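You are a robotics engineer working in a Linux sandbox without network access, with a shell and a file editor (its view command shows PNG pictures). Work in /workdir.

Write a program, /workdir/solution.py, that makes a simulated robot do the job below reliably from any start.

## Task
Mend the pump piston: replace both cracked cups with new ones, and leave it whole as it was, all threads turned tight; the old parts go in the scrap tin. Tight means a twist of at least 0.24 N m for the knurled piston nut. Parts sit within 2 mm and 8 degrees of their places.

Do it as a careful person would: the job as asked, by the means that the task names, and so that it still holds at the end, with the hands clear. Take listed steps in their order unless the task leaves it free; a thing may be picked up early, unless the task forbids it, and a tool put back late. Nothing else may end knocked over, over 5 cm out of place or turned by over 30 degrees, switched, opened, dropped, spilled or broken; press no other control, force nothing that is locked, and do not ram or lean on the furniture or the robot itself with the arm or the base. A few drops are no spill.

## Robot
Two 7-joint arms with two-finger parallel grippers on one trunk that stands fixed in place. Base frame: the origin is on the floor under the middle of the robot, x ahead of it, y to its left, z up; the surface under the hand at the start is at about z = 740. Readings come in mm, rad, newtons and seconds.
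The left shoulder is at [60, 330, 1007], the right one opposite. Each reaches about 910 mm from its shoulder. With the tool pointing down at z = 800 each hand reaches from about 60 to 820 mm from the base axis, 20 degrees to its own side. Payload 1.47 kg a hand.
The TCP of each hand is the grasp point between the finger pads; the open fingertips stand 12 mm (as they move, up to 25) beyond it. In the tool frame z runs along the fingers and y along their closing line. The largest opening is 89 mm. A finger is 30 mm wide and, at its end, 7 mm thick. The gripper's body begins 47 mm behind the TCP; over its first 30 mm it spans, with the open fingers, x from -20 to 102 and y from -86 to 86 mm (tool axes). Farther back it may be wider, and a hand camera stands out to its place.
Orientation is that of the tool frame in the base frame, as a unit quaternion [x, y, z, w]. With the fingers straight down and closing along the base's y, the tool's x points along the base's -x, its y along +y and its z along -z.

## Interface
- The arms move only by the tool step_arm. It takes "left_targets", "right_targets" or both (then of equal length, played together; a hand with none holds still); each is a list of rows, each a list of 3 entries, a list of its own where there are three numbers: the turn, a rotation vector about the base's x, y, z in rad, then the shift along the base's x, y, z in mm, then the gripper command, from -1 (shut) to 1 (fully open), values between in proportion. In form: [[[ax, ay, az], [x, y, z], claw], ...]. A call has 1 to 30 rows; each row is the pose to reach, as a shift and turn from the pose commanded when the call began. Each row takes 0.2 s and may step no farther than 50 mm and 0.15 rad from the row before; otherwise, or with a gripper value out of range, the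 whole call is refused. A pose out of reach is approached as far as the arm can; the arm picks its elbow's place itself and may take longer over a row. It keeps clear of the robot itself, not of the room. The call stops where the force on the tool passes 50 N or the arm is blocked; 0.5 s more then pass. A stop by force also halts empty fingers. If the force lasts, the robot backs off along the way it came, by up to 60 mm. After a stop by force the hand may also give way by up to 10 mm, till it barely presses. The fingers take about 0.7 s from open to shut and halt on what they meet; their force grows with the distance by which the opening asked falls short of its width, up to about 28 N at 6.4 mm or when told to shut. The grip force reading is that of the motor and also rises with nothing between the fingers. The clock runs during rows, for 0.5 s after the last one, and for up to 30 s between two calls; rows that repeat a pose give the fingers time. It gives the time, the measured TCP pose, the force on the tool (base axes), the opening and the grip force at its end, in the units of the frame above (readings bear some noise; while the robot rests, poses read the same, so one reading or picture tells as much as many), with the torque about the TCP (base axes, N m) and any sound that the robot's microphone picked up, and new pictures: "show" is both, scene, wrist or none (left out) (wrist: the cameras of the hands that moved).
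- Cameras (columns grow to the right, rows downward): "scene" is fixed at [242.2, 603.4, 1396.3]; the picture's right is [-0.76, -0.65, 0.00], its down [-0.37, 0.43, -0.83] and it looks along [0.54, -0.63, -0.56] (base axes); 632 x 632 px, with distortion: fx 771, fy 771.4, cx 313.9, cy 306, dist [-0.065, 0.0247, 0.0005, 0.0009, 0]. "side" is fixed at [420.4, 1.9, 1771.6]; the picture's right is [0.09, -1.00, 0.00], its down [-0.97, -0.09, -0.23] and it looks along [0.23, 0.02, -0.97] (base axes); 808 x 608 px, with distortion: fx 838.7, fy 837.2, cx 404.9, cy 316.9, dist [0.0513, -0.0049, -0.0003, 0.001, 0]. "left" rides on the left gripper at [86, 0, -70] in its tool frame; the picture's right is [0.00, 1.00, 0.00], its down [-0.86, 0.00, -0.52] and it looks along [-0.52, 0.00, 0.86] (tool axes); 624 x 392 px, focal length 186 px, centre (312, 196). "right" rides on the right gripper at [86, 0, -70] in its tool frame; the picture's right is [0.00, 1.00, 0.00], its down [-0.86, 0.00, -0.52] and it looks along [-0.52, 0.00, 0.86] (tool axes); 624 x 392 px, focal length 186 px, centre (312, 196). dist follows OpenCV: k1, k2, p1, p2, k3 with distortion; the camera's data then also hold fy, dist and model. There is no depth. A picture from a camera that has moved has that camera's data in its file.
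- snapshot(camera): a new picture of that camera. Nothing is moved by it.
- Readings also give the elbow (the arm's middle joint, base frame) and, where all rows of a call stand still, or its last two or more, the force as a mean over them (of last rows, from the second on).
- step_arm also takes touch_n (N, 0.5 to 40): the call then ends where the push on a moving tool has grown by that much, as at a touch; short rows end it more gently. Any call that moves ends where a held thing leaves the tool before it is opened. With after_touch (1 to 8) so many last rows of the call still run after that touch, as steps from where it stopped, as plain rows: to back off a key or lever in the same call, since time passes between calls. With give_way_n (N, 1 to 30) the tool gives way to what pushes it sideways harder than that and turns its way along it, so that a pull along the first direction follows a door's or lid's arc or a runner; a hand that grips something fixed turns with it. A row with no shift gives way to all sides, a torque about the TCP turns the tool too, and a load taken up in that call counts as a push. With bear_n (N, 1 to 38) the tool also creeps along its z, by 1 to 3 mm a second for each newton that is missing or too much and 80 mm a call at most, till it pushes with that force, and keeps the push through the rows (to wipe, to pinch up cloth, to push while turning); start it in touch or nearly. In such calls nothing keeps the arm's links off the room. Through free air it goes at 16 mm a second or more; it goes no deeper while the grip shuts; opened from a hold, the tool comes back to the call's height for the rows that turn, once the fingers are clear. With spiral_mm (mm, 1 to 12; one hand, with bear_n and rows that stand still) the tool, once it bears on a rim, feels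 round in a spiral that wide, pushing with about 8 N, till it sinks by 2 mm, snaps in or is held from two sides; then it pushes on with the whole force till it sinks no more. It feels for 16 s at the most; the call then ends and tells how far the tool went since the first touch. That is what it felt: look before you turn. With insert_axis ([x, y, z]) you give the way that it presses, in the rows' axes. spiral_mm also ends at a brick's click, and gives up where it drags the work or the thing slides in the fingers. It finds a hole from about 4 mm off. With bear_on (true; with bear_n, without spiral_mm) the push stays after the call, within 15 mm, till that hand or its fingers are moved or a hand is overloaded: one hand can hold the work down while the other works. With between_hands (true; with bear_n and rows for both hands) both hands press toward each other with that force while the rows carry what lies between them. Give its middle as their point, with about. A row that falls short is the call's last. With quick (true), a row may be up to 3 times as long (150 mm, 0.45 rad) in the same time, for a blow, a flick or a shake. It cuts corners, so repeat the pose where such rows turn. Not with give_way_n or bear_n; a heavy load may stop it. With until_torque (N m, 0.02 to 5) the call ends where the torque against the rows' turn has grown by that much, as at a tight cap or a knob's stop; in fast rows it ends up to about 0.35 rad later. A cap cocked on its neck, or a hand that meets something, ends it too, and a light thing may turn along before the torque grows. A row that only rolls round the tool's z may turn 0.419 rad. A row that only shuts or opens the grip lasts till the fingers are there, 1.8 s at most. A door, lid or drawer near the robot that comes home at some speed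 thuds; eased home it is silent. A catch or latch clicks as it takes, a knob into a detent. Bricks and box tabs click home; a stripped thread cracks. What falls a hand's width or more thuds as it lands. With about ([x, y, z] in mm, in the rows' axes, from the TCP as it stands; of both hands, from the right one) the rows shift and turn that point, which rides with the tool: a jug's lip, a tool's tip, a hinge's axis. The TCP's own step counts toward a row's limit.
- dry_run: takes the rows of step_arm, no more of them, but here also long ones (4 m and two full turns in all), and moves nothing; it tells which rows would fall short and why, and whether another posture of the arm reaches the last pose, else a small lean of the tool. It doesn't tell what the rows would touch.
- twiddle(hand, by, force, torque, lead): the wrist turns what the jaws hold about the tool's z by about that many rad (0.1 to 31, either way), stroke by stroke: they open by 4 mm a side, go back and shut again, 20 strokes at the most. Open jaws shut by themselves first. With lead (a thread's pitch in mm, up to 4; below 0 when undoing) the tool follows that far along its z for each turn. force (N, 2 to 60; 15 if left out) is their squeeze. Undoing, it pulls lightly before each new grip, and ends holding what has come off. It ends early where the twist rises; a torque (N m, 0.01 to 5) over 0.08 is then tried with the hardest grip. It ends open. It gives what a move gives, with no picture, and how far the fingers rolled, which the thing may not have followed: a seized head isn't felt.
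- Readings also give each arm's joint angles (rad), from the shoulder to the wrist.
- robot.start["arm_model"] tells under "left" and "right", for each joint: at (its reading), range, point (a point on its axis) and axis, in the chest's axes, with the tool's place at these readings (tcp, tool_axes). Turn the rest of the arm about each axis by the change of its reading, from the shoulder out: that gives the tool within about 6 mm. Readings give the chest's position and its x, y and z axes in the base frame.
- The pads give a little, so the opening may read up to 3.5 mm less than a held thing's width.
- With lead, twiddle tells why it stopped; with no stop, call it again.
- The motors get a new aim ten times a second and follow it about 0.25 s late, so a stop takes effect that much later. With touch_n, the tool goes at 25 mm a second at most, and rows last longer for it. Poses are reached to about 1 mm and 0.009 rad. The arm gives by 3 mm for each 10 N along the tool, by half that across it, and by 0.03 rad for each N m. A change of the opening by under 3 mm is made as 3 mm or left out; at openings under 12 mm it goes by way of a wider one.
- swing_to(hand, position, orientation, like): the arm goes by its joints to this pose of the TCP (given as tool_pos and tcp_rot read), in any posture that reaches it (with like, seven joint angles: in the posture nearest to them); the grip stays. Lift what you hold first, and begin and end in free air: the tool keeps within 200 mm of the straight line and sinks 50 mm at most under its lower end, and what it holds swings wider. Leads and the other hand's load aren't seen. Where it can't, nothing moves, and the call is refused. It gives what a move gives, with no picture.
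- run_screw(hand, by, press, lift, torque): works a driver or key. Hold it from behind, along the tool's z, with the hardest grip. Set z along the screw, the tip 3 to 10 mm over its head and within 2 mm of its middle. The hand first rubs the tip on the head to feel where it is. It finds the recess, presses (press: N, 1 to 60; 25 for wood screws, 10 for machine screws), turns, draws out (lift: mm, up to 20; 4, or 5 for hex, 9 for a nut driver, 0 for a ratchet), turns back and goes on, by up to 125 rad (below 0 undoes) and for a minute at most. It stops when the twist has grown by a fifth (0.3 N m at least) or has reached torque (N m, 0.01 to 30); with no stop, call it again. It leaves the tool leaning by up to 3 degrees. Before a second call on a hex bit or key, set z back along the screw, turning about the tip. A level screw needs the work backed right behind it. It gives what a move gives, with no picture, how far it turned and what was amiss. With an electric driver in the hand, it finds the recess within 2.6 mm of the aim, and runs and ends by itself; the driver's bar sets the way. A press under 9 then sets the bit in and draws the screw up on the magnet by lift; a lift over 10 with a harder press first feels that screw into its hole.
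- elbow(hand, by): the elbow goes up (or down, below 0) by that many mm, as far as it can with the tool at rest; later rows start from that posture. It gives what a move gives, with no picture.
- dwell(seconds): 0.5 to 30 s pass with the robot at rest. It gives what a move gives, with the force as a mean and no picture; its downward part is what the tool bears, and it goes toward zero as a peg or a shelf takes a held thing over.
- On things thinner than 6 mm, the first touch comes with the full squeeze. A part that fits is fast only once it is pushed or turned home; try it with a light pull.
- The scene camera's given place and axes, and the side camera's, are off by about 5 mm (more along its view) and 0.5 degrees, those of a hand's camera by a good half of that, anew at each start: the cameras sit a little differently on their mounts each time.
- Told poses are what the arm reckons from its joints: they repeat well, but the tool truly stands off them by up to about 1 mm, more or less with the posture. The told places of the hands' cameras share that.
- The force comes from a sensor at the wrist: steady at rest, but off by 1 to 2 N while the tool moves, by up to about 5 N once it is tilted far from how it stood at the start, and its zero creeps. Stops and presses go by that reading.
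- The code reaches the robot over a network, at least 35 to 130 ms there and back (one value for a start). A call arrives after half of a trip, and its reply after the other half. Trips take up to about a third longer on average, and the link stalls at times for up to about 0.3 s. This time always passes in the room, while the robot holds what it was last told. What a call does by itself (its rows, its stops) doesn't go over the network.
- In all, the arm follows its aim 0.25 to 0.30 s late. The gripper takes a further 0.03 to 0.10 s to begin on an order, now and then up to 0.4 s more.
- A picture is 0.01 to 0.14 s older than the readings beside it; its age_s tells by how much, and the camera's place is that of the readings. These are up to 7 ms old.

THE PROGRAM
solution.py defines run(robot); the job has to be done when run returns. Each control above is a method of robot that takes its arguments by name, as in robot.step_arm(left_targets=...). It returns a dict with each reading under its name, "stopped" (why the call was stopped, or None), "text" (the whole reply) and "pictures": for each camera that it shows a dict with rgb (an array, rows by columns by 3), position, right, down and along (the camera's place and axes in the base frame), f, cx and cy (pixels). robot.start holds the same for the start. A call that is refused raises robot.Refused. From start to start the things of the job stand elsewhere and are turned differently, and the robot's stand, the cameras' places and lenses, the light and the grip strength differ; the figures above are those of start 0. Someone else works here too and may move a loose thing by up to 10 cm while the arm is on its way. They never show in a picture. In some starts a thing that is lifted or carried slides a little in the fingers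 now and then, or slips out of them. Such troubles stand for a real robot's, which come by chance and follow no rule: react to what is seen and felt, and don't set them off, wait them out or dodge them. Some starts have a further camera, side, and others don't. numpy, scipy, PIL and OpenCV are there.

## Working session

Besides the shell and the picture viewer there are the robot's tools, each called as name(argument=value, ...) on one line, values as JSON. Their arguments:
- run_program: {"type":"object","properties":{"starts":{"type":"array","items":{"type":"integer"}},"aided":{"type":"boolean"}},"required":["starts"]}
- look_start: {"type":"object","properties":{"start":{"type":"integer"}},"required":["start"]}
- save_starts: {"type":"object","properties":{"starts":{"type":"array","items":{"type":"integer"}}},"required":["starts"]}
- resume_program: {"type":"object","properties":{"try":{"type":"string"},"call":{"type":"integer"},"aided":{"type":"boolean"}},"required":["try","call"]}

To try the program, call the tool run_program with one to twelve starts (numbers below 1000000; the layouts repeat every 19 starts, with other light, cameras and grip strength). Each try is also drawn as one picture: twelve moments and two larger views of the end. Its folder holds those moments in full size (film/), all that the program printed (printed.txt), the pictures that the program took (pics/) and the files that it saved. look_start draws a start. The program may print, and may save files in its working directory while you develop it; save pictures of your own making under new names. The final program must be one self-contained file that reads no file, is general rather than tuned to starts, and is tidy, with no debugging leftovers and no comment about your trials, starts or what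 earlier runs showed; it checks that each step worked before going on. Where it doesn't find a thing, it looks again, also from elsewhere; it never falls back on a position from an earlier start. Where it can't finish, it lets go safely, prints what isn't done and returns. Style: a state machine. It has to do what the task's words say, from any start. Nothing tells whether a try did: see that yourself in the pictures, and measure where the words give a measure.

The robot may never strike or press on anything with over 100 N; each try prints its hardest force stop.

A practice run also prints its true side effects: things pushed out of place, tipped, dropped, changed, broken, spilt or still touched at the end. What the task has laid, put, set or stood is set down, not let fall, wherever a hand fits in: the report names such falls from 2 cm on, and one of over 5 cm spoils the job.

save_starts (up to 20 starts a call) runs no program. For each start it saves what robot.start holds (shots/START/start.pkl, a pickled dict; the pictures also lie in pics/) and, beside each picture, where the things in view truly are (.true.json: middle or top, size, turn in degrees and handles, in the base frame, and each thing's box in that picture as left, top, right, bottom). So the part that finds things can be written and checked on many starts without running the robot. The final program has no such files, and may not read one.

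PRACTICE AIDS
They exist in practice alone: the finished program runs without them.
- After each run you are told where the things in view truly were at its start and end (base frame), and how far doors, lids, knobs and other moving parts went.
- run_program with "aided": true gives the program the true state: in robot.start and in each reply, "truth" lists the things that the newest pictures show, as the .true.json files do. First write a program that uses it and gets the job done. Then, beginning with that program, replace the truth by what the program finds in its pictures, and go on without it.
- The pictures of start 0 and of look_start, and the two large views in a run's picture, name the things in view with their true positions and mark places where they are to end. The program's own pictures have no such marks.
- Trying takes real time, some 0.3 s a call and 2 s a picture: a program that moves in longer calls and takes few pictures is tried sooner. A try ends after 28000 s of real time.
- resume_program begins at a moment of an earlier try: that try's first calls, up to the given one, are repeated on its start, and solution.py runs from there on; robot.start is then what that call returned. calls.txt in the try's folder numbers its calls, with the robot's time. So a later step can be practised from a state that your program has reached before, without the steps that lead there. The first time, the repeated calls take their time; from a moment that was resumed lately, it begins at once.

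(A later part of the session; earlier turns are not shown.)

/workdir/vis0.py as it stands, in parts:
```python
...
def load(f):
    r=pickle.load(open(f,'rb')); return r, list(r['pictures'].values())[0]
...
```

View /tmp/a.png

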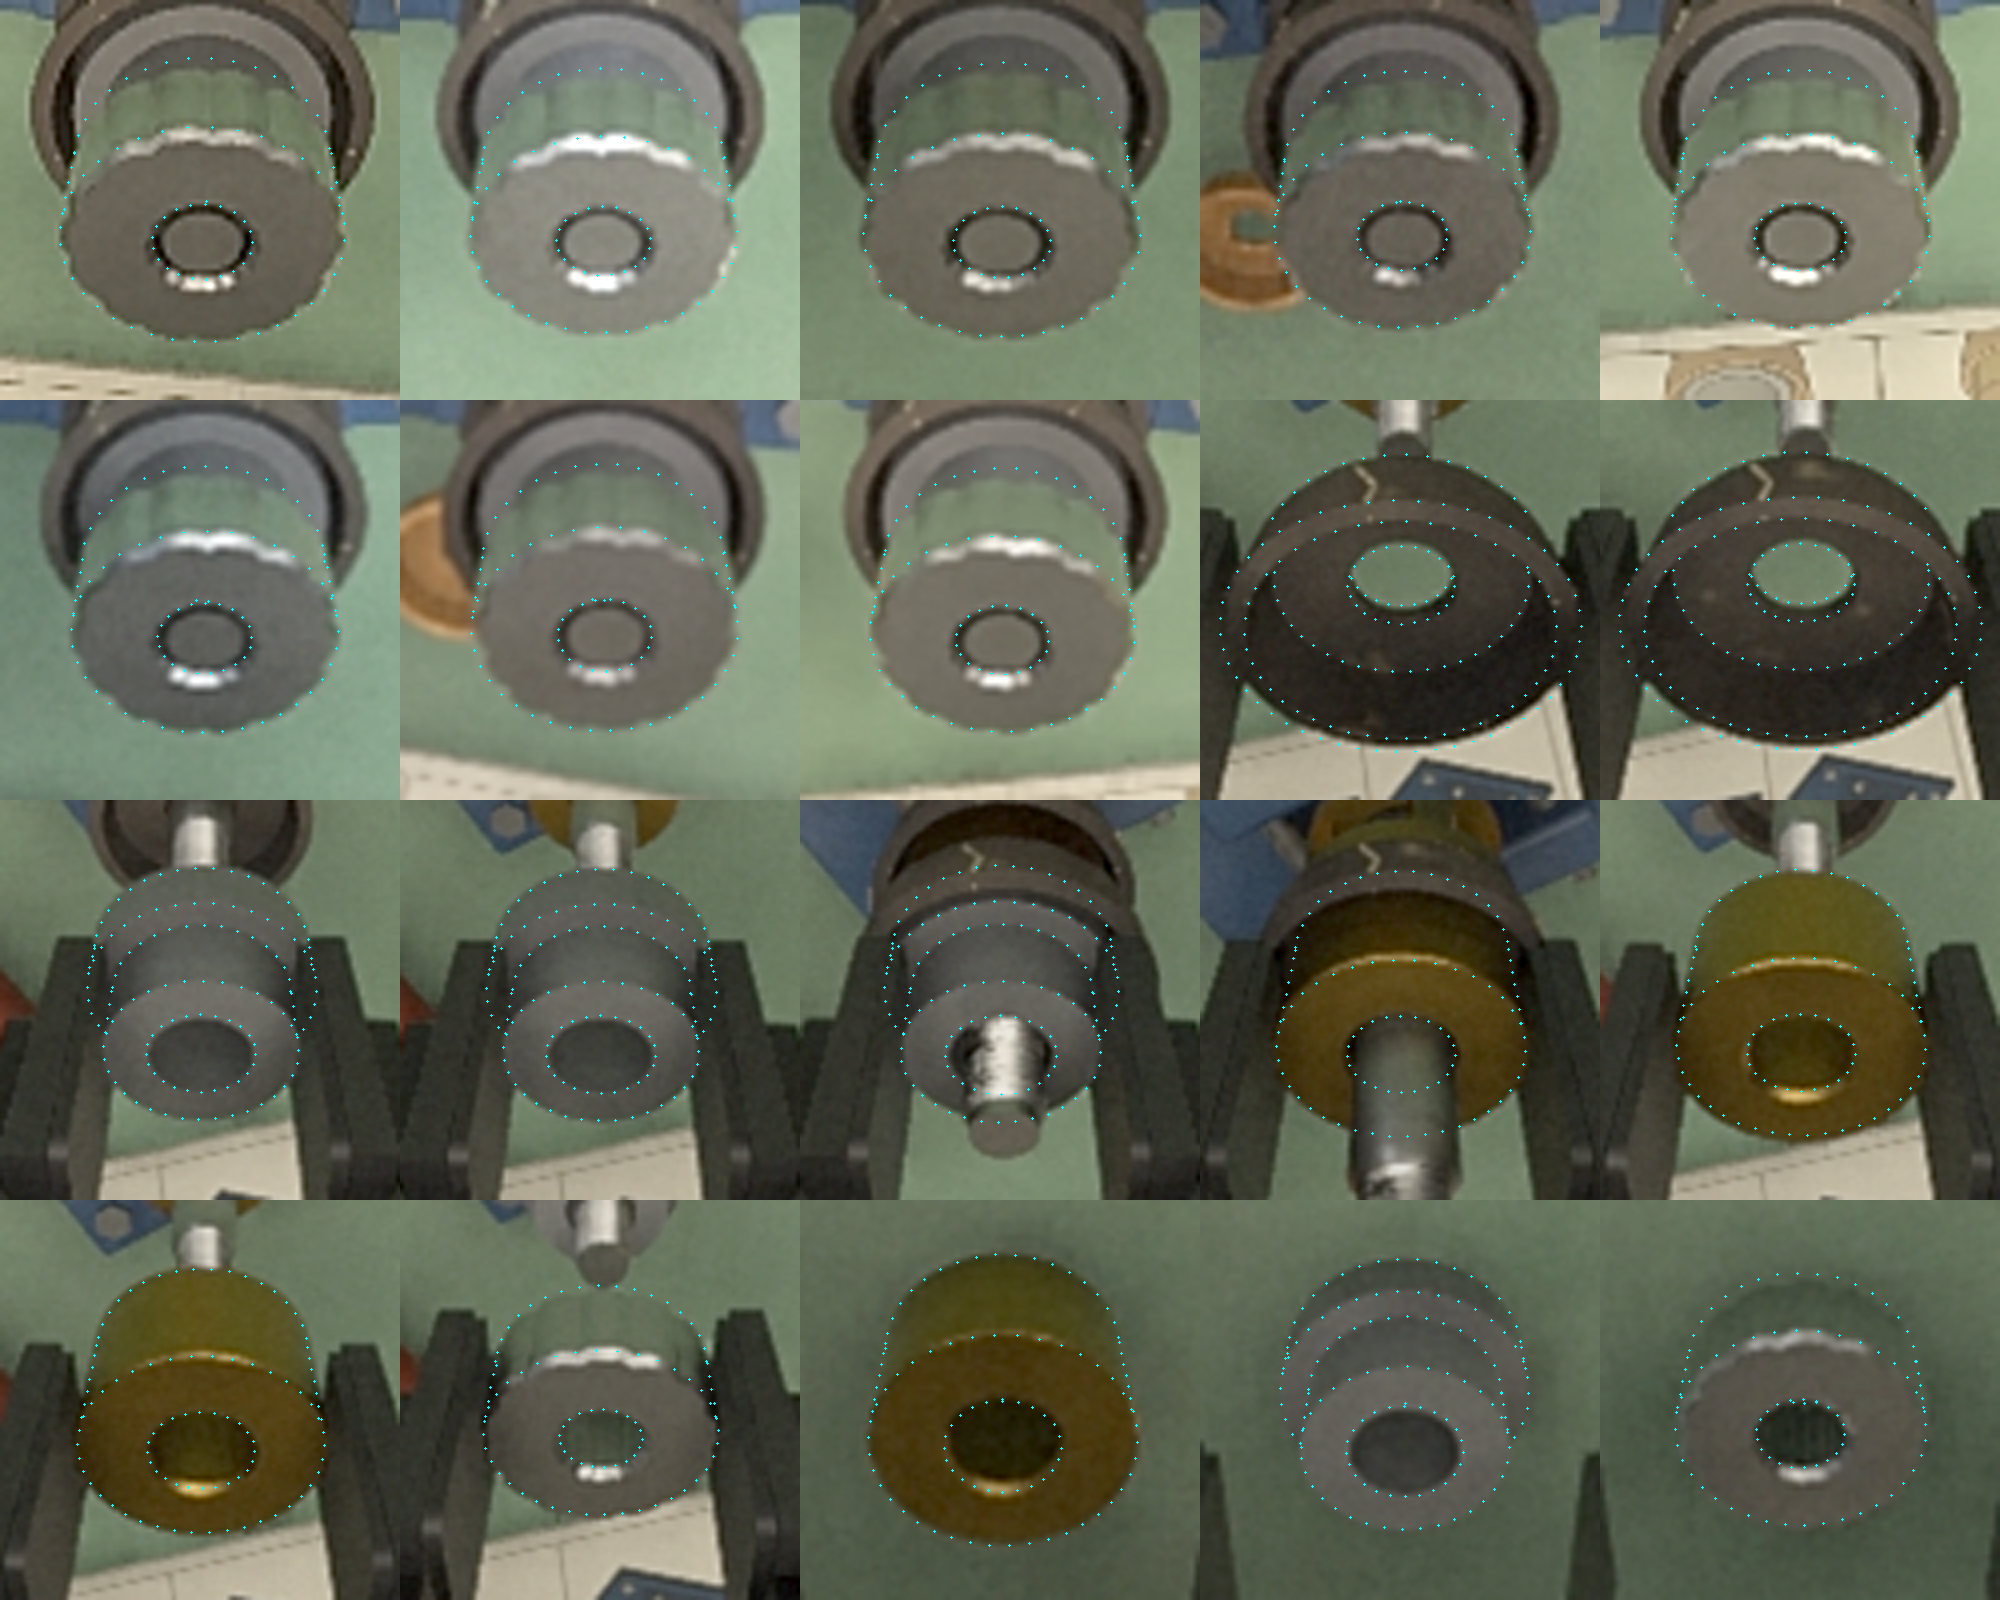

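```bash
cd /workdir; ls runs/007_start0/pics | head -20; cat runs/007_start0/pics/$(ls runs/007_start0/pics | grep json | sed -n 6p); echo; head -20 runs/007_start0/calls.txt; df -h /workdir | tail -1; sed -n '/^def run/,$p' runs/006_start2/solution.py; python - <<'E'
import pickle,numpy as np
d=pickle.load(open('shots/0/start.pkl','rb')); print(d['arm_model'])
for s in range(19):
    d=pickle.load(open(f'shots/{s}/start.pkl','rb')); print(d['chest position'],d['pictures']['left']['f'],d['pictures']['right']['f'],end='; ')
E
```

```text
000_left.json
000_left.png
000_right.json
000_right.png
000_scene.json
000_scene.png
000_side.json
000_side.png
002_left.json
002_left.png
004_left.json
004_left.png
009_right.json
009_right.png
012_right.json
012_right.png
017_left.json
017_left.png
018_scene.json
018_scene.png
{"position": [218.4, 300.0, 969.5], "right": [-0.3451, 0.9385, 0.0009], "down": [0.802, 0.2943, 0.5198], "along": [0.4876, 0.1802, -0.8543], "f": 185.9, "cx": 312.0, "cy": 196.0, "age_s": 0.021}
1 2.5 s step_arm
2 2.7 s snapshot
3 4.0 s step_arm
4 4.1 s snapshot
5 5.4 s step_arm
6 6.7 s step_arm
7 9.4 s step_arm
8 9.6 s snapshot
9 10.8 s step_arm
10 11.1 s snapshot
11 12.4 s step_arm
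12 13.7 s step_arm
13 16.6 s step_arm
14 16.7 s snapshot
15 16.9 s snapshot
16 19.0 s step_arm
17 19.2 s snapshot
18 20.5 s step_arm
19 20.7 s snapshot
20 24.2 s step_arm
/dev/vda        252G  2.0G   80G   3% /
def run(robot):
    P=np.array([600,-10,0.])
    a=Arm(robot,'right')
    Y=ori(-30)
    def put(xy,z,w,name,Y=Y):
        p=np.array([*xy,0.])
        a.go(p+Z*max(a.pos()[2],z+30),Y,tag='carry')
        a.go(p+Z*(z+8),Y,tag='down')
        a.by([0,0,-14],step=2,touch_n=3,tag='touch')
        a.by([0,0,0],claw=cl(w+14),tag='open')
        a.by([0,0,25],tag='up',hold=1); tru(a.snap('put_'+name),name[:-1])
        a.go(p+Z*940,Y,tag='up')
    def take(ztip,w,name):
      for k in range(3):
        a.go(P+Z*940,Y,claw=cl(w+16),tag='over',hold=1); a.snap('over_'+name)
        a.go(P+Z*(ztip+tip(w)),Y,hold=1,tag='down')
        a.by([0,0,0],claw=-1,tag='grip'); a.snap('grip_'+name)
        if 'spacer' in name:
            for i in range(8): a.by(Z*2,tag='lift')
        a.go(P+Z*940,Y,step=5,tag='lift',hold=1);  tru(a.snap('held_'+name),name[:-1])
        if abs(a.gap()-w)<3: return
      raise SystemExit
    a.go(P+Z*940,Y,claw=cl(56),tag='over')
    a.go(P+Z*894.5,Y,hold=2,tag='over')
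    a.by([0,0,0],claw=-1,tag='grip')
    for k in range(8): a.by([0,0,0],[0,0,0.02],tag='undo')
    for k in range(9):
        t=4.5
        a.by(Z*1.75*t/6.283,[0,0,0],claw=cl(48),tag='open') if 0 else None
        a.by([0,0,0],claw=cl(48),tag='open')
        back=-(np.radians(-30)-Rot.from_matrix(a.cR@R0.T).as_euler('zyx')[0])
        a.by([0,0,0],[0,0,-t if k==0 else -t],astep=.4,tag='back')
        a.by([0,0,0],claw=-1,tag='grip')
        a.by(Z*1.75*t/6.283,[0,0,t],astep=.4,tag='undo')
        tru(a.snap(f'n{k}'),'nut')
    a.go(P+Z*940,Y,step=3,touch_n=10,tag='lift')
    put([480,-110],740+25,36,'nut0')
    take(858.5,30,'follower0'); put([480,-190],740+12.5+24.7,30,'follower0')
    take(845,52,'cracked0'); put([680,-275],744+3+22.3,52,'cracked0',ori(-90))
    take(831.5,38.4,'spacer0'); put([480,-270],740+12.5+24,38,'spacer0')
    take(818,52,'cracked1'); put([680,-205],744+3+22.3,52,'cracked1',ori(-90))
    def fit(xy,zp,ztip,w,name,off):
      for k in range(3):
        t=min((t for t in things(a.snap('s','scene')) if t['name'].find(name[:-1])>=0),key=lambda t:np.hypot(*(np.array(t['centre'][:2])-xy)))
        p=np.array([*t['centre'][:2],0.])
        a.go(p+Z*940,Y,claw=cl(w+24),tag='over')
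        a.go(p+Z*(zp+tip(w)+25),Y,hold=1,tag='down'); a.snap('pre_'+name)
        a.go(p+Z*(zp+tip(w)),Y,hold=1,tag='down')
        a.by([0,0,0],claw=-1,tag='grip'); a.snap('pick_'+name)
        a.go(p+Z*940,Y,tag='lift')
        if abs(a.gap()-w)<3: break
      bottom=tip(w)+zp-740
      a.go(P+off+Z*940,Y,hold=1,tag='over'); tru(a.snap('hover_'+name),name[:-1])
      a.go(P+off+Z*(888+bottom),Y,hold=1,tag='down')
      if 'nut' in name: return
      for k in range(3):
        r=a.go(P+off+Z*(ztip+tip(w)-3),Y,step=4,touch_n=6,tag='insert'); tru(a.snap('ins_'+name),name[:-1])
        if a.pos()[2]<ztip+tip(w)+2: break
        a.by([0,0,0],hold=3,bear_n=8,spiral_mm=4,tag='spiral'); off=(a.pos()-P)*[1,1,0]
      a.by([0,0,0],claw=cl(w+14),tag='open')
      a.go(P+Z*940,Y,hold=1,tag='up'); tru(a.snap('done_'+name),name[:-1])
    fit([477,23],742,817,52,'new cup0',np.array([1.5,0,0]))
    fit([480,-270],753,832,38.4,'spacer0',np.array([0,1.5,0]))
    fit([599,219],742,844,52,'new cup1',np.array([0,0,0])) if 0 else None
    fit([680,-205],746,844,52,'cracked1',np.array([3,0,0]))
    fit([480,-190],753,859,30,'follower0',np.array([0,0,0]))
    fit([480,-110],741.5,0,36,'nut0',np.array([0,0,0]))
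    a.by(-Z*14,step=1,touch_n=4,tag='touch'); tru(a.snap('nut_on'),'nut')
    a.by([0,0,0],hold=3,bear_n=6,spiral_mm=3,tag='spiral'); tru(a.snap('nut_on2'),'nut')
    for k in range(8):
        r=a.tw(by=6.283,force=20,lead=1.75,torque=0.4); tru(a.snap(f'm{k}'),'nut')
        if r['stopped']: break
    a.by([0,0,0],claw=-1,tag='grip')
    for k in range(8): a.by([0,0,0],[0,0,-0.01],tag='tight')
    a.by([0,0,0],claw=1,tag='open')
    a.go(P+Z*940,tag='up'); tru(a.snap('end'),'nut')
{'left': {'at': [0.63163, -0.23492, -0.17907, 1.97833, -0.04154, 1.39539, -2.67768], 'range': [[-3.05433, 3.05433], [-2.02458, 2.05949], [-3.05433, 3.05433], [-0.05236, 3.15905], [-3.05433, 3.05433], [-1.65806, 3.10669], [-3.05433, 3.05433]], 'point': [[60.0, 330.0, 0.0], [60.0, 330.0, 0.0], [5.0, 370.3, 285.0], [51.0, 348.1, 297.0], [366.1, 193.9, 313.2], [366.1, 193.9, 313.2], [433.9, 159.8, 216.2]], 'axis': [[0.0, 0.0, -1.0], [0.5905, 0.8071, 0.0], [0.1878, -0.1374, -0.9725], [0.4411, 0.8965, -0.0415], [-0.8802, 0.4412, 0.1751], [0.4481, 0.894, -0.0006], [0.0008, 0.0002, 1.0]], 'slides': [False, False, False, False, False, False, False], 'tcp': [433.8, 159.8, 66.4], 'tool_axes': [[-1.0, 0.0006, 0.0008], [0.0006, 1.0, -0.0002], [-0.0008, -0.0002, -1.0]]}, 'right': {'at': [0.9526, -0.34435, -0.28676, 1.97641, -0.09512, 1.49837, -2.45376], 'range': [[-3.05433, 3.05433], [-2.02458, 2.05949], [-3.05433, 3.05433], [-0.05236, 3.15905], [-3.05433, 3.05433], [-1.65806, 3.10669], [-3.05433, 3.05433]], 'point': [[60.0, -330.0, 0.0], [60.0, -330.0, 0.0], [2.7, -410.6, 275.8], [42.2, -380.6, 292.8], [315.0, -165.6, 344.4], [315.0, -165.6, 344.4], [373.5, -117.3, 247.3]], 'axis': [[0.0, 0.0, 1.0], [-0.815, 0.5795, 0.0], [-0.1957, -0.2752, 0.9413], [-0.6273, 0.7729, 0.0955], [0.7698, 0.634, -0.0739], [-0.6357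, 0.772, 0.0007], [-0.0016, -0.0004, -1.0]], 'slides': [False, False, False, False, False, False, False], 'tcp': [373.3, -117.4, 97.5], 'tool_axes': [[-1.0, -0.0011, 0.0016], [-0.0011, 1.0, -0.0004], [-0.0016, -0.0004, -1.0]]}}
[0.0, 0.2, 1007.0] 185.9 185.9; [0.1, 0.0, 1007.0] 185.9 185.9; [-0.1, -0.1, 1007.0] 185.9 185.9; [-0.0, -0.3, 1007.2] 185.9 185.9; [-0.0, -0.0, 1006.9] 185.9 185.9; [0.0, 0.0, 1007.0] 185.9 185.9; [-0.0, -0.1, 1007.1] 185.9 185.9; [0.1, -0.1, 1006.7] 185.9 185.9; [-0.1, 0.0, 1007.1] 185.9 185.9; [0.0, 0.0, 1006.9] 185.9 185.9; [-0.0, 0.1, 1006.9] 185.9 185.9; [0.1, 0.1, 1006.9] 185.9 185.9; [-0.0, 0.0, 1006.9] 185.9 185.9; [0.1, -0.0, 1007.1] 185.9 185.9; [0.1, 0.0, 1007.1] 185.9 185.9; [-0.1, -0.0, 1007.1] 185.9 185.9; [0.1, 0.1, 1007.1] 185.9 185.9; [-0.1, -0.1, 1007.1] 185.9 185.9; [-0.1, 0.1, 1007.0] 185.9 185.9; 
```

```bash
cd /workdir; cut -c1-190 runs/006_start2/printed.txt | sed -n '1,40p'; echo ...; cut -c1-210 runs/006_start2/printed.txt | tail -42
```

```text
over    t=2.7 p=[600.1, -9.3, 939.7] e=[0.1, 0.7, -0.3] er=[-4, 1, 0] F=[0.2, 0.1, 0.4] T=[-0.02, 0.01, 0.0] gap=56.1 gf=0.1 j7=-2.279 el=1214.2 
over    t=4.2 p=[599.4, -9.8, 894.0] e=[-0.6, 0.2, -0.5] er=[-2, -1, 0] F=[-0.2, 0.0, 0.1] T=[0.01, -0.03, 0.01] gap=56.1 gf=0.1 j7=-2.292 el=1208.0 
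grip    t=5.5 p=[599.7, -9.4, 894.4] e=[-0.3, 0.6, -0.1] er=[-1, -4, -2] F=[1.8, 1.0, 0.0] T=[0.32, -0.11, -0.04] gap=35.7 gf=28.2 j7=-2.29 el=1208.0 
undo    t=6.5 p=[599.7, -9.4, 894.4] e=[-0.3, 0.6, -0.1] er=[0, -2, -4] F=[-1.0, 1.4, 0.2] T=[-0.07, 0.06, 0.04] gap=35.7 gf=27.4 j7=-2.306 el=1208.0 
undo    t=7.3 p=[599.7, -9.4, 894.4] e=[-0.3, 0.6, -0.1] er=[0, -2, -3] F=[-0.9, 1.1, 0.4] T=[-0.23, 0.14, -0.07] gap=35.7 gf=28.2 j7=-2.325 el=1208.0 
undo    t=8.2 p=[599.7, -9.4, 894.4] e=[-0.3, 0.6, -0.1] er=[0, 0, -5] F=[-1.1, -0.6, 0.2] T=[0.27, -0.08, -0.06] gap=35.7 gf=27.9 j7=-2.342 el=1209.1 
undo    t=9.1 p=[599.7, -9.5, 894.4] e=[-0.3, 0.5, -0.1] er=[0, 0, 2] F=[0.2, 0.9, 0.1] T=[-0.22, 0.08, -0.02] gap=35.7 gf=28.3 j7=-2.367 el=1209.0 
undo    t=10.0 p=[599.7, -9.5, 894.4] e=[-0.3, 0.5, -0.1] er=[0, 0, -2] F=[-1.4, -0.9, 0.9] T=[0.13, -0.06, -0.06] gap=35.7 gf=27.8 j7=-2.382 el=1209.0 
undo    t=10.8 p=[599.6, -9.5, 894.4] e=[-0.4, 0.5, -0.1] er=[0, 0, -3] F=[-1.0, -0.3, 1.3] T=[-0.21, 0.1, -0.02] gap=35.7 gf=27.8 j7=-2.4 el=1209.0 
undo    t=11.8 p=[599.6, -9.5, 894.4] e=[-0.4, 0.5, -0.1] er=[0, 0, -5] F=[1.2, 1.0, 0.1] T=[-0.25, 0.08, 0.03] gap=35.7 gf=28.2 j7=-2.417 el=1208.9 
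undo    t=12.7 p=[599.6, -9.5, 894.4] e=[-0.4, 0.5, -0.1] er=[0, 0, -3] F=[-0.9, -0.1, 1.1] T=[-0.19, 0.13, -0.04] gap=35.7 gf=27.6 j7=-2.435 el=1210.0 
open    t=13.8 p=[599.6, -9.5, 894.4] e=[-0.4, 0.5, -0.1] er=[0, -2, -3] F=[0.2, 0.2, 0.0] T=[-0.03, 0.03, 0.01] gap=47.7 gf=0.1 j7=-2.436 el=1210.0 
back    t=16.8 p=[600.1, -9.8, 894.5] e=[0.1, 0.2, 0.0] er=[0, -6, -2] F=[0.1, 0.1, 0.0] T=[-0.01, 0.01, 0.0] gap=47.7 gf=0.0 j7=1.785 el=1147.9 
grip    t=18.4 p=[600.2, -9.8, 894.4] e=[0.2, 0.2, -0.1] er=[1, -7, 3] F=[2.3, 2.0, 0.1] T=[0.07, 0.29, 0.07] gap=35.7 gf=27.2 j7=1.78 el=1148.9 
undo    t=21.5 p=[600.4, -9.7, 895.5] e=[0.4, 0.3, -0.3] er=[-3, -4, 0] F=[3.0, 0.7, 0.1] T=[-0.02, 0.0, -0.03] gap=35.7 gf=27.9 j7=-2.449 el=1208.0 
   TRUE knurled piston nut [600.0, -10.0, 878.0] 177.0 0 [870.0, 885.0]
open    t=22.7 p=[600.1, -9.8, 895.4] e=[0.1, 0.2, -0.4] er=[-3, -4, 0] F=[0.1, -0.2, 0.2] T=[0.03, 0.02, 0.0] gap=48.0 gf=0.1 j7=-2.449 el=1209.1 
back    t=25.8 p=[599.7, -9.0, 895.8] e=[-0.3, 1.0, 0.0] er=[0, -6, -2] F=[0.0, 0.1, 0.1] T=[0.0, 0.0, 0.01] gap=48.0 gf=0.0 j7=1.785 el=1148.1 
grip    t=27.5 p=[600.1, -9.7, 895.5] e=[0.1, 0.3, -0.3] er=[0, -6, -2] F=[2.3, 0.0, 0.0] T=[0.05, 0.21, 0.03] gap=35.7 gf=27.8 j7=1.784 el=1148.1 
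undo    t=30.6 p=[600.3, -9.8, 897.0] e=[0.3, 0.2, -0.0] er=[1, 4, 6] F=[0.9, 0.1, -0.1] T=[0.0, -0.04, 0.04] gap=35.7 gf=28.1 j7=-2.456 el=1207.9 
   TRUE knurled piston nut [600.0, -10.0, 879.0] 75.0 0 [871.0, 886.0]
open    t=31.8 p=[600.3, -9.8, 896.9] e=[0.3, 0.2, -0.1] er=[1, 4, -5] F=[0.2, 0.2, 0.3] T=[-0.03, 0.02, -0.01] gap=48.0 gf=0.1 j7=-2.447 el=1207.9 
back    t=34.8 p=[599.9, -10.3, 897.2] e=[-0.1, -0.3, 0.2] er=[1, -4, -5] F=[0.1, 0.1, -0.3] T=[-0.01, 0.01, -0.01] gap=48.0 gf=0.1 j7=1.787 el=1148.9 
grip    t=36.4 p=[600.0, -10.3, 896.9] e=[0.0, -0.3, -0.1] er=[1, -4, -2] F=[0.2, -0.2, 0.2] T=[-0.08, -0.17, 0.0] gap=35.7 gf=27.8 j7=1.782 el=1149.0 
undo    t=39.5 p=[599.6, -9.8, 898.1] e=[-0.4, 0.2, -0.2] er=[2, -2, 2] F=[0.9, 0.1, 0.5] T=[0.0, 0.02, 0.03] gap=35.7 gf=27.6 j7=-2.45 el=1209.0 
   TRUE knurled piston nut [600.0, -10.0, 880.0] -27.0 0 [873.0, 888.0]
open    t=40.7 p=[599.6, -9.8, 898.0] e=[-0.4, 0.2, -0.3] er=[0, -2, 2] F=[0.3, -0.1, -0.1] T=[0.0, 0.04, 0.01] gap=48.0 gf=0.0 j7=-2.45 el=1209.0 
back    t=43.9 p=[599.6, -9.9, 898.6] e=[-0.4, 0.1, 0.3] er=[0, -6, -2] F=[0.0, 0.0, 0.1] T=[0.0, 0.0, 0.0] gap=48.0 gf=0.1 j7=1.782 el=1148.1 
grip    t=45.2 p=[599.9, -10.1, 898.5] e=[-0.1, -0.1, 0.2] er=[0, -6, 3] F=[0.1, -0.1, 0.2] T=[0.0, 0.01, 0.01] gap=36.0 gf=28.3 j7=1.778 el=1148.1 
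undo    t=48.2 p=[600.1, -9.7, 899.7] e=[0.1, 0.3, 0.2] er=[0, -2, 2] F=[0.9, -0.3, 0.4] T=[0.01, 0.07, -0.02] gap=36.0 gf=27.6 j7=-2.452 el=1209.0 
   TRUE knurled piston nut [600.0, -10.0, 881.0] -130.0 0 [874.0, 889.0]
open    t=49.4 p=[600.1, -9.7, 899.6] e=[0.1, 0.3, 0.1] er=[0, -2, 2] F=[0.4, -0.2, 0.0] T=[0.02, 0.07, 0.0] gap=48.0 gf=0.1 j7=-2.452 el=1209.0 
back    t=52.5 p=[599.7, -9.7, 899.9] e=[-0.3, 0.3, 0.4] er=[0, -3, -5] F=[0.4, -0.1, 0.1] T=[0.0, 0.06, 0.0] gap=48.0 gf=0.0 j7=1.789 el=1149.1 
grip    t=53.5 p=[600.1, -10.0, 899.8] e=[0.1, 0.0, 0.3] er=[-3, -5, -2] F=[1.5, 0.2, 0.3] T=[0.0, 0.03, -0.01] gap=35.7 gf=27.8 j7=1.784 el=1149.1 
undo    t=56.6 p=[600.0, -9.7, 901.1] e=[0.0, 0.3, 0.3] er=[0, 0, 2] F=[0.1, 0.2, 0.7] T=[-0.01, 0.01, -0.03] gap=35.7 gf=28.0 j7=-2.45 el=1209.0 
   TRUE knurled piston nut [600.0, -10.0, 883.0] 128.0 0 [875.0, 890.0]
open    t=57.8 p=[600.0, -9.7, 901.0] e=[0.0, 0.3, 0.2] er=[0, 0, 2] F=[0.1, 0.1, 0.2] T=[-0.01, 0.01, 0.01] gap=47.7 gf=0.0 j7=-2.45 el=1209.0 
back    t=60.9 p=[600.0, -10.4, 901.3] e=[0.0, -0.4, 0.5] er=[0, -3, -7] F=[0.4, -0.6, 0.1] T=[0.07, 0.05, 0.0] gap=47.7 gf=0.0 j7=1.789 el=1149.0 
grip    t=62.5 p=[600.1, -10.1, 900.8] e=[0.1, -0.1, 0.0] er=[0, -3, -2] F=[0.2, -0.3, 0.3] T=[0.05, 0.01, -0.02] gap=36.0 gf=27.9 j7=1.784 el=1149.2 
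undo    t=65.5 p=[599.9, -9.7, 902.3] e=[-0.1, 0.3, 0.3] er=[0, 0, -1] F=[0.2, -0.2, 0.6] T=[0.01, 0.04, -0.01] gap=36.0 gf=28.0 j7=-2.45 el=1208.9 
...
lift    t=412.7 p=[479.6, -110.1, 940.2] e=[-0.4, -0.1, 0.2] er=[6, -2, 0] F=[0.3, -0.5, -0.4] T=[0.07, 0.04, 0.0] gap=35.1 gf=28.0 j7=-2.155 el=1297.8 
over    t=414.5 p=[599.7, -9.6, 939.4] e=[-0.3, 0.4, -0.6] er=[6, -2, 2] F=[0.4, -0.5, -0.8] T=[0.06, 0.05, 0.0] gap=35.1 gf=27.9 j7=-2.231 el=1221.0 
   TRUE knurled piston nut [599.0, -10.0, 921.0] 71.0 0 [914.0, 929.0]
down    t=415.7 p=[600.0, -9.6, 913.1] e=[0.0, 0.4, -0.6] er=[6, -2, 0] F=[0.2, -0.3, -0.9] T=[0.04, 0.04, 0.0] gap=35.1 gf=28.1 j7=-2.236 el=1217.0 
touch   t=418.3 p=[600.1, -9.8, 905.1] e=[0.1, 0.2, 5.4] er=[6, -2, 0] F=[1.4, 0.3, -0.6] T=[0.02, 0.05, 0.0] gap=35.1 gf=27.5 j7=-2.238 el=1216.0 stopped in row 10 (right hand): the force on the tool changed b
   TRUE knurled piston nut [600.0, -10.0, 887.0] 71.0 0 [879.0, 894.0]
spiral  t=435.7 p=[600.1, -9.9, 904.2] e=[0.0, -0.1, -0.9] er=[-2, 1, -31] F=[1.3, 7.3, 0.3] T=[0.1, -0.04, 0.04] gap=35.1 gf=28.6 j7=-2.189 el=1215.8 
       ['the right tool went since the first touch: [0.0, 0.0, -0.7]']
   TRUE knurled piston nut [600.0, -10.0, 887.0] 70.0 0 [879.0, 894.0]
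twid    t=455.6 p=[600.4, -9.6, 902.6] e=[0.3, 0.3, -1.6] er=[28, -5, 3141] F=[0.4, -0.1, -0.1] T=[0.0, 0.04, -0.01] gap=53.7 gf=0.1 j7=0.894 el=1207.1 
       ['fingers rolled: 6.283', 'strokes: 3']
   TRUE knurled piston nut [600.0, -10.0, 885.0] 70.0 0 [878.0, 893.0]
twid    t=484.9 p=[600.1, -9.6, 901.3] e=[-0.3, 0.0, -1.3] er=[4, -1, 6] F=[0.3, -0.2, 0.2] T=[0.02, 0.03, 0.0] gap=53.7 gf=0.0 j7=0.972 el=1214.0 
       ['fingers rolled: 6.283', 'strokes: 4']
   TRUE knurled piston nut [600.0, -10.0, 883.0] 70.0 0 [876.0, 891.0]
twid    t=514.4 p=[601.1, -10.3, 900.7] e=[1.0, -0.7, -0.6] er=[6, 9, -9] F=[0.3, 0.0, 0.2] T=[0.0, 0.04, -0.01] gap=53.7 gf=0.0 j7=1.019 el=1214.9 
       ['fingers rolled: 6.283', 'strokes: 4']
   TRUE knurled piston nut [600.0, -10.0, 882.0] 70.0 0 [874.0, 889.0]
twid    t=543.7 p=[600.9, -9.9, 899.1] e=[-0.2, 0.4, -1.6] er=[15, 2, -4] F=[0.5, -0.4, 0.4] T=[0.05, 0.07, 0.01] gap=53.7 gf=0.1 j7=1.04 el=1215.9 
       ['fingers rolled: 6.283', 'strokes: 4']
   TRUE knurled piston nut [600.0, -10.0, 880.0] 70.0 0 [872.0, 887.0]
twid    t=572.8 p=[600.5, -10.5, 897.6] e=[-0.4, -0.6, -1.5] er=[19, -5, -11] F=[0.4, -0.1, -0.1] T=[0.02, 0.06, 0.0] gap=53.7 gf=0.1 j7=1.054 el=1219.9 
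       ['fingers rolled: 6.283', 'strokes: 4']
   TRUE knurled piston nut [600.0, -10.0, 878.0] 69.0 0 [871.0, 886.0]
twid    t=603.1 p=[600.1, -10.2, 896.9] e=[-0.4, 0.3, -0.7] er=[-4, -1, -4] F=[0.5, -0.3, 0.3] T=[0.03, 0.07, 0.0] gap=53.7 gf=0.0 j7=1.072 el=1218.9 
       ['fingers rolled: 6.283', 'strokes: 4']
   TRUE knurled piston nut [600.0, -10.0, 876.0] 71.0 0 [869.0, 884.0]
twid    t=615.4 p=[600.1, -10.0, 897.0] e=[0.0, 0.2, 0.1] er=[-6, 5, -54] F=[0.2, -0.4, 0.1] T=[0.05, 0.04, 0.0] gap=52.8 gf=0.1 j7=1.124 el=1218.1 the twist at the wrist rose to the torque asked for
       ['fingers rolled: 0.017', 'strokes: 2']
   TRUE knurled piston nut [600.0, -10.0, 876.0] 69.0 0 [869.0, 884.0]
grip    t=617.0 p=[600.1, -10.0, 897.0] e=[0.0, 0.0, 0.0] er=[0, 0, 0] F=[0.1, -0.3, 0.1] T=[0.05, 0.02, -0.01] gap=35.7 gf=28.5 j7=1.124 el=1218.1 
tight   t=617.9 p=[600.1, -10.0, 897.0] e=[0.0, 0.0, 0.0] er=[0, 0, 7] F=[0.3, -0.5, 0.0] T=[0.06, 0.02, 0.22] gap=35.7 gf=27.0 j7=1.126 el=1218.9 
tight   t=618.7 p=[600.1, -10.0, 897.0] e=[0.0, 0.0, 0.0] er=[-1, -2, 17] F=[0.5, -0.8, 0.1] T=[0.04, 0.02, 0.54] gap=35.7 gf=28.0 j7=1.127 el=1218.9 
tight   t=619.6 p=[599.9, -9.9, 897.0] e=[-0.2, 0.1, 0.0] er=[-1, -2, 11] F=[0.5, -0.3, 0.0] T=[0.02, 0.04, 0.44] gap=35.7 gf=28.0 j7=1.145 el=1218.9 
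tight   t=620.5 p=[599.9, -9.8, 897.0] e=[-0.2, 0.2, 0.0] er=[-3, -1, 6] F=[0.6, -0.2, 0.0] T=[0.01, 0.07, 0.43] gap=35.7 gf=28.0 j7=1.159 el=1219.2 
tight   t=621.3 p=[599.8, -9.8, 897.0] e=[-0.3, 0.2, 0.0] er=[-4, -2, 11] F=[0.6, -0.3, 0.0] T=[0.04, 0.08, 0.41] gap=35.7 gf=28.3 j7=1.164 el=1219.2 
tight   t=622.2 p=[600.1, -9.9, 897.0] e=[0.0, 0.1, 0.0] er=[-5, 0, 7] F=[-0.4, 0.0, 0.1] T=[0.01, 0.11, 0.39] gap=36.0 gf=28.2 j7=1.176 el=1219.2 
tight   t=623.1 p=[600.0, -9.9, 896.9] e=[-0.1, 0.1, -0.1] er=[0, -3, 10] F=[0.7, 0.4, 0.1] T=[-0.09, 0.14, 0.38] gap=36.0 gf=28.2 j7=1.182 el=1218.9 
tight   t=624.0 p=[599.9, -9.9, 896.9] e=[-0.2, 0.1, -0.1] er=[-1, -1, 12] F=[0.4, -0.1, 0.0] T=[0.01, 0.05, 0.4] gap=36.0 gf=28.0 j7=1.19 el=1219.2 
open    t=625.2 p=[600.3, -10.4, 896.9] e=[0.2, -0.4, -0.1] er=[-2, 0, -3] F=[0.4, -0.5, -0.1] T=[0.08, 0.07, 0.0] gap=88.5 gf=0.1 j7=1.203 el=1219.2 
up      t=626.3 p=[600.0, -10.4, 940.0] e=[0.0, -0.4, 0.0] er=[-2, -2, -3] F=[0.6, -0.3, 0.0] T=[0.04, 0.09, 0.0] gap=88.5 gf=0.1 j7=1.208 el=1226.1 
   TRUE knurled piston nut [600.0, -10.0, 876.0] 69.0 0 [869.0, 884.0]
```

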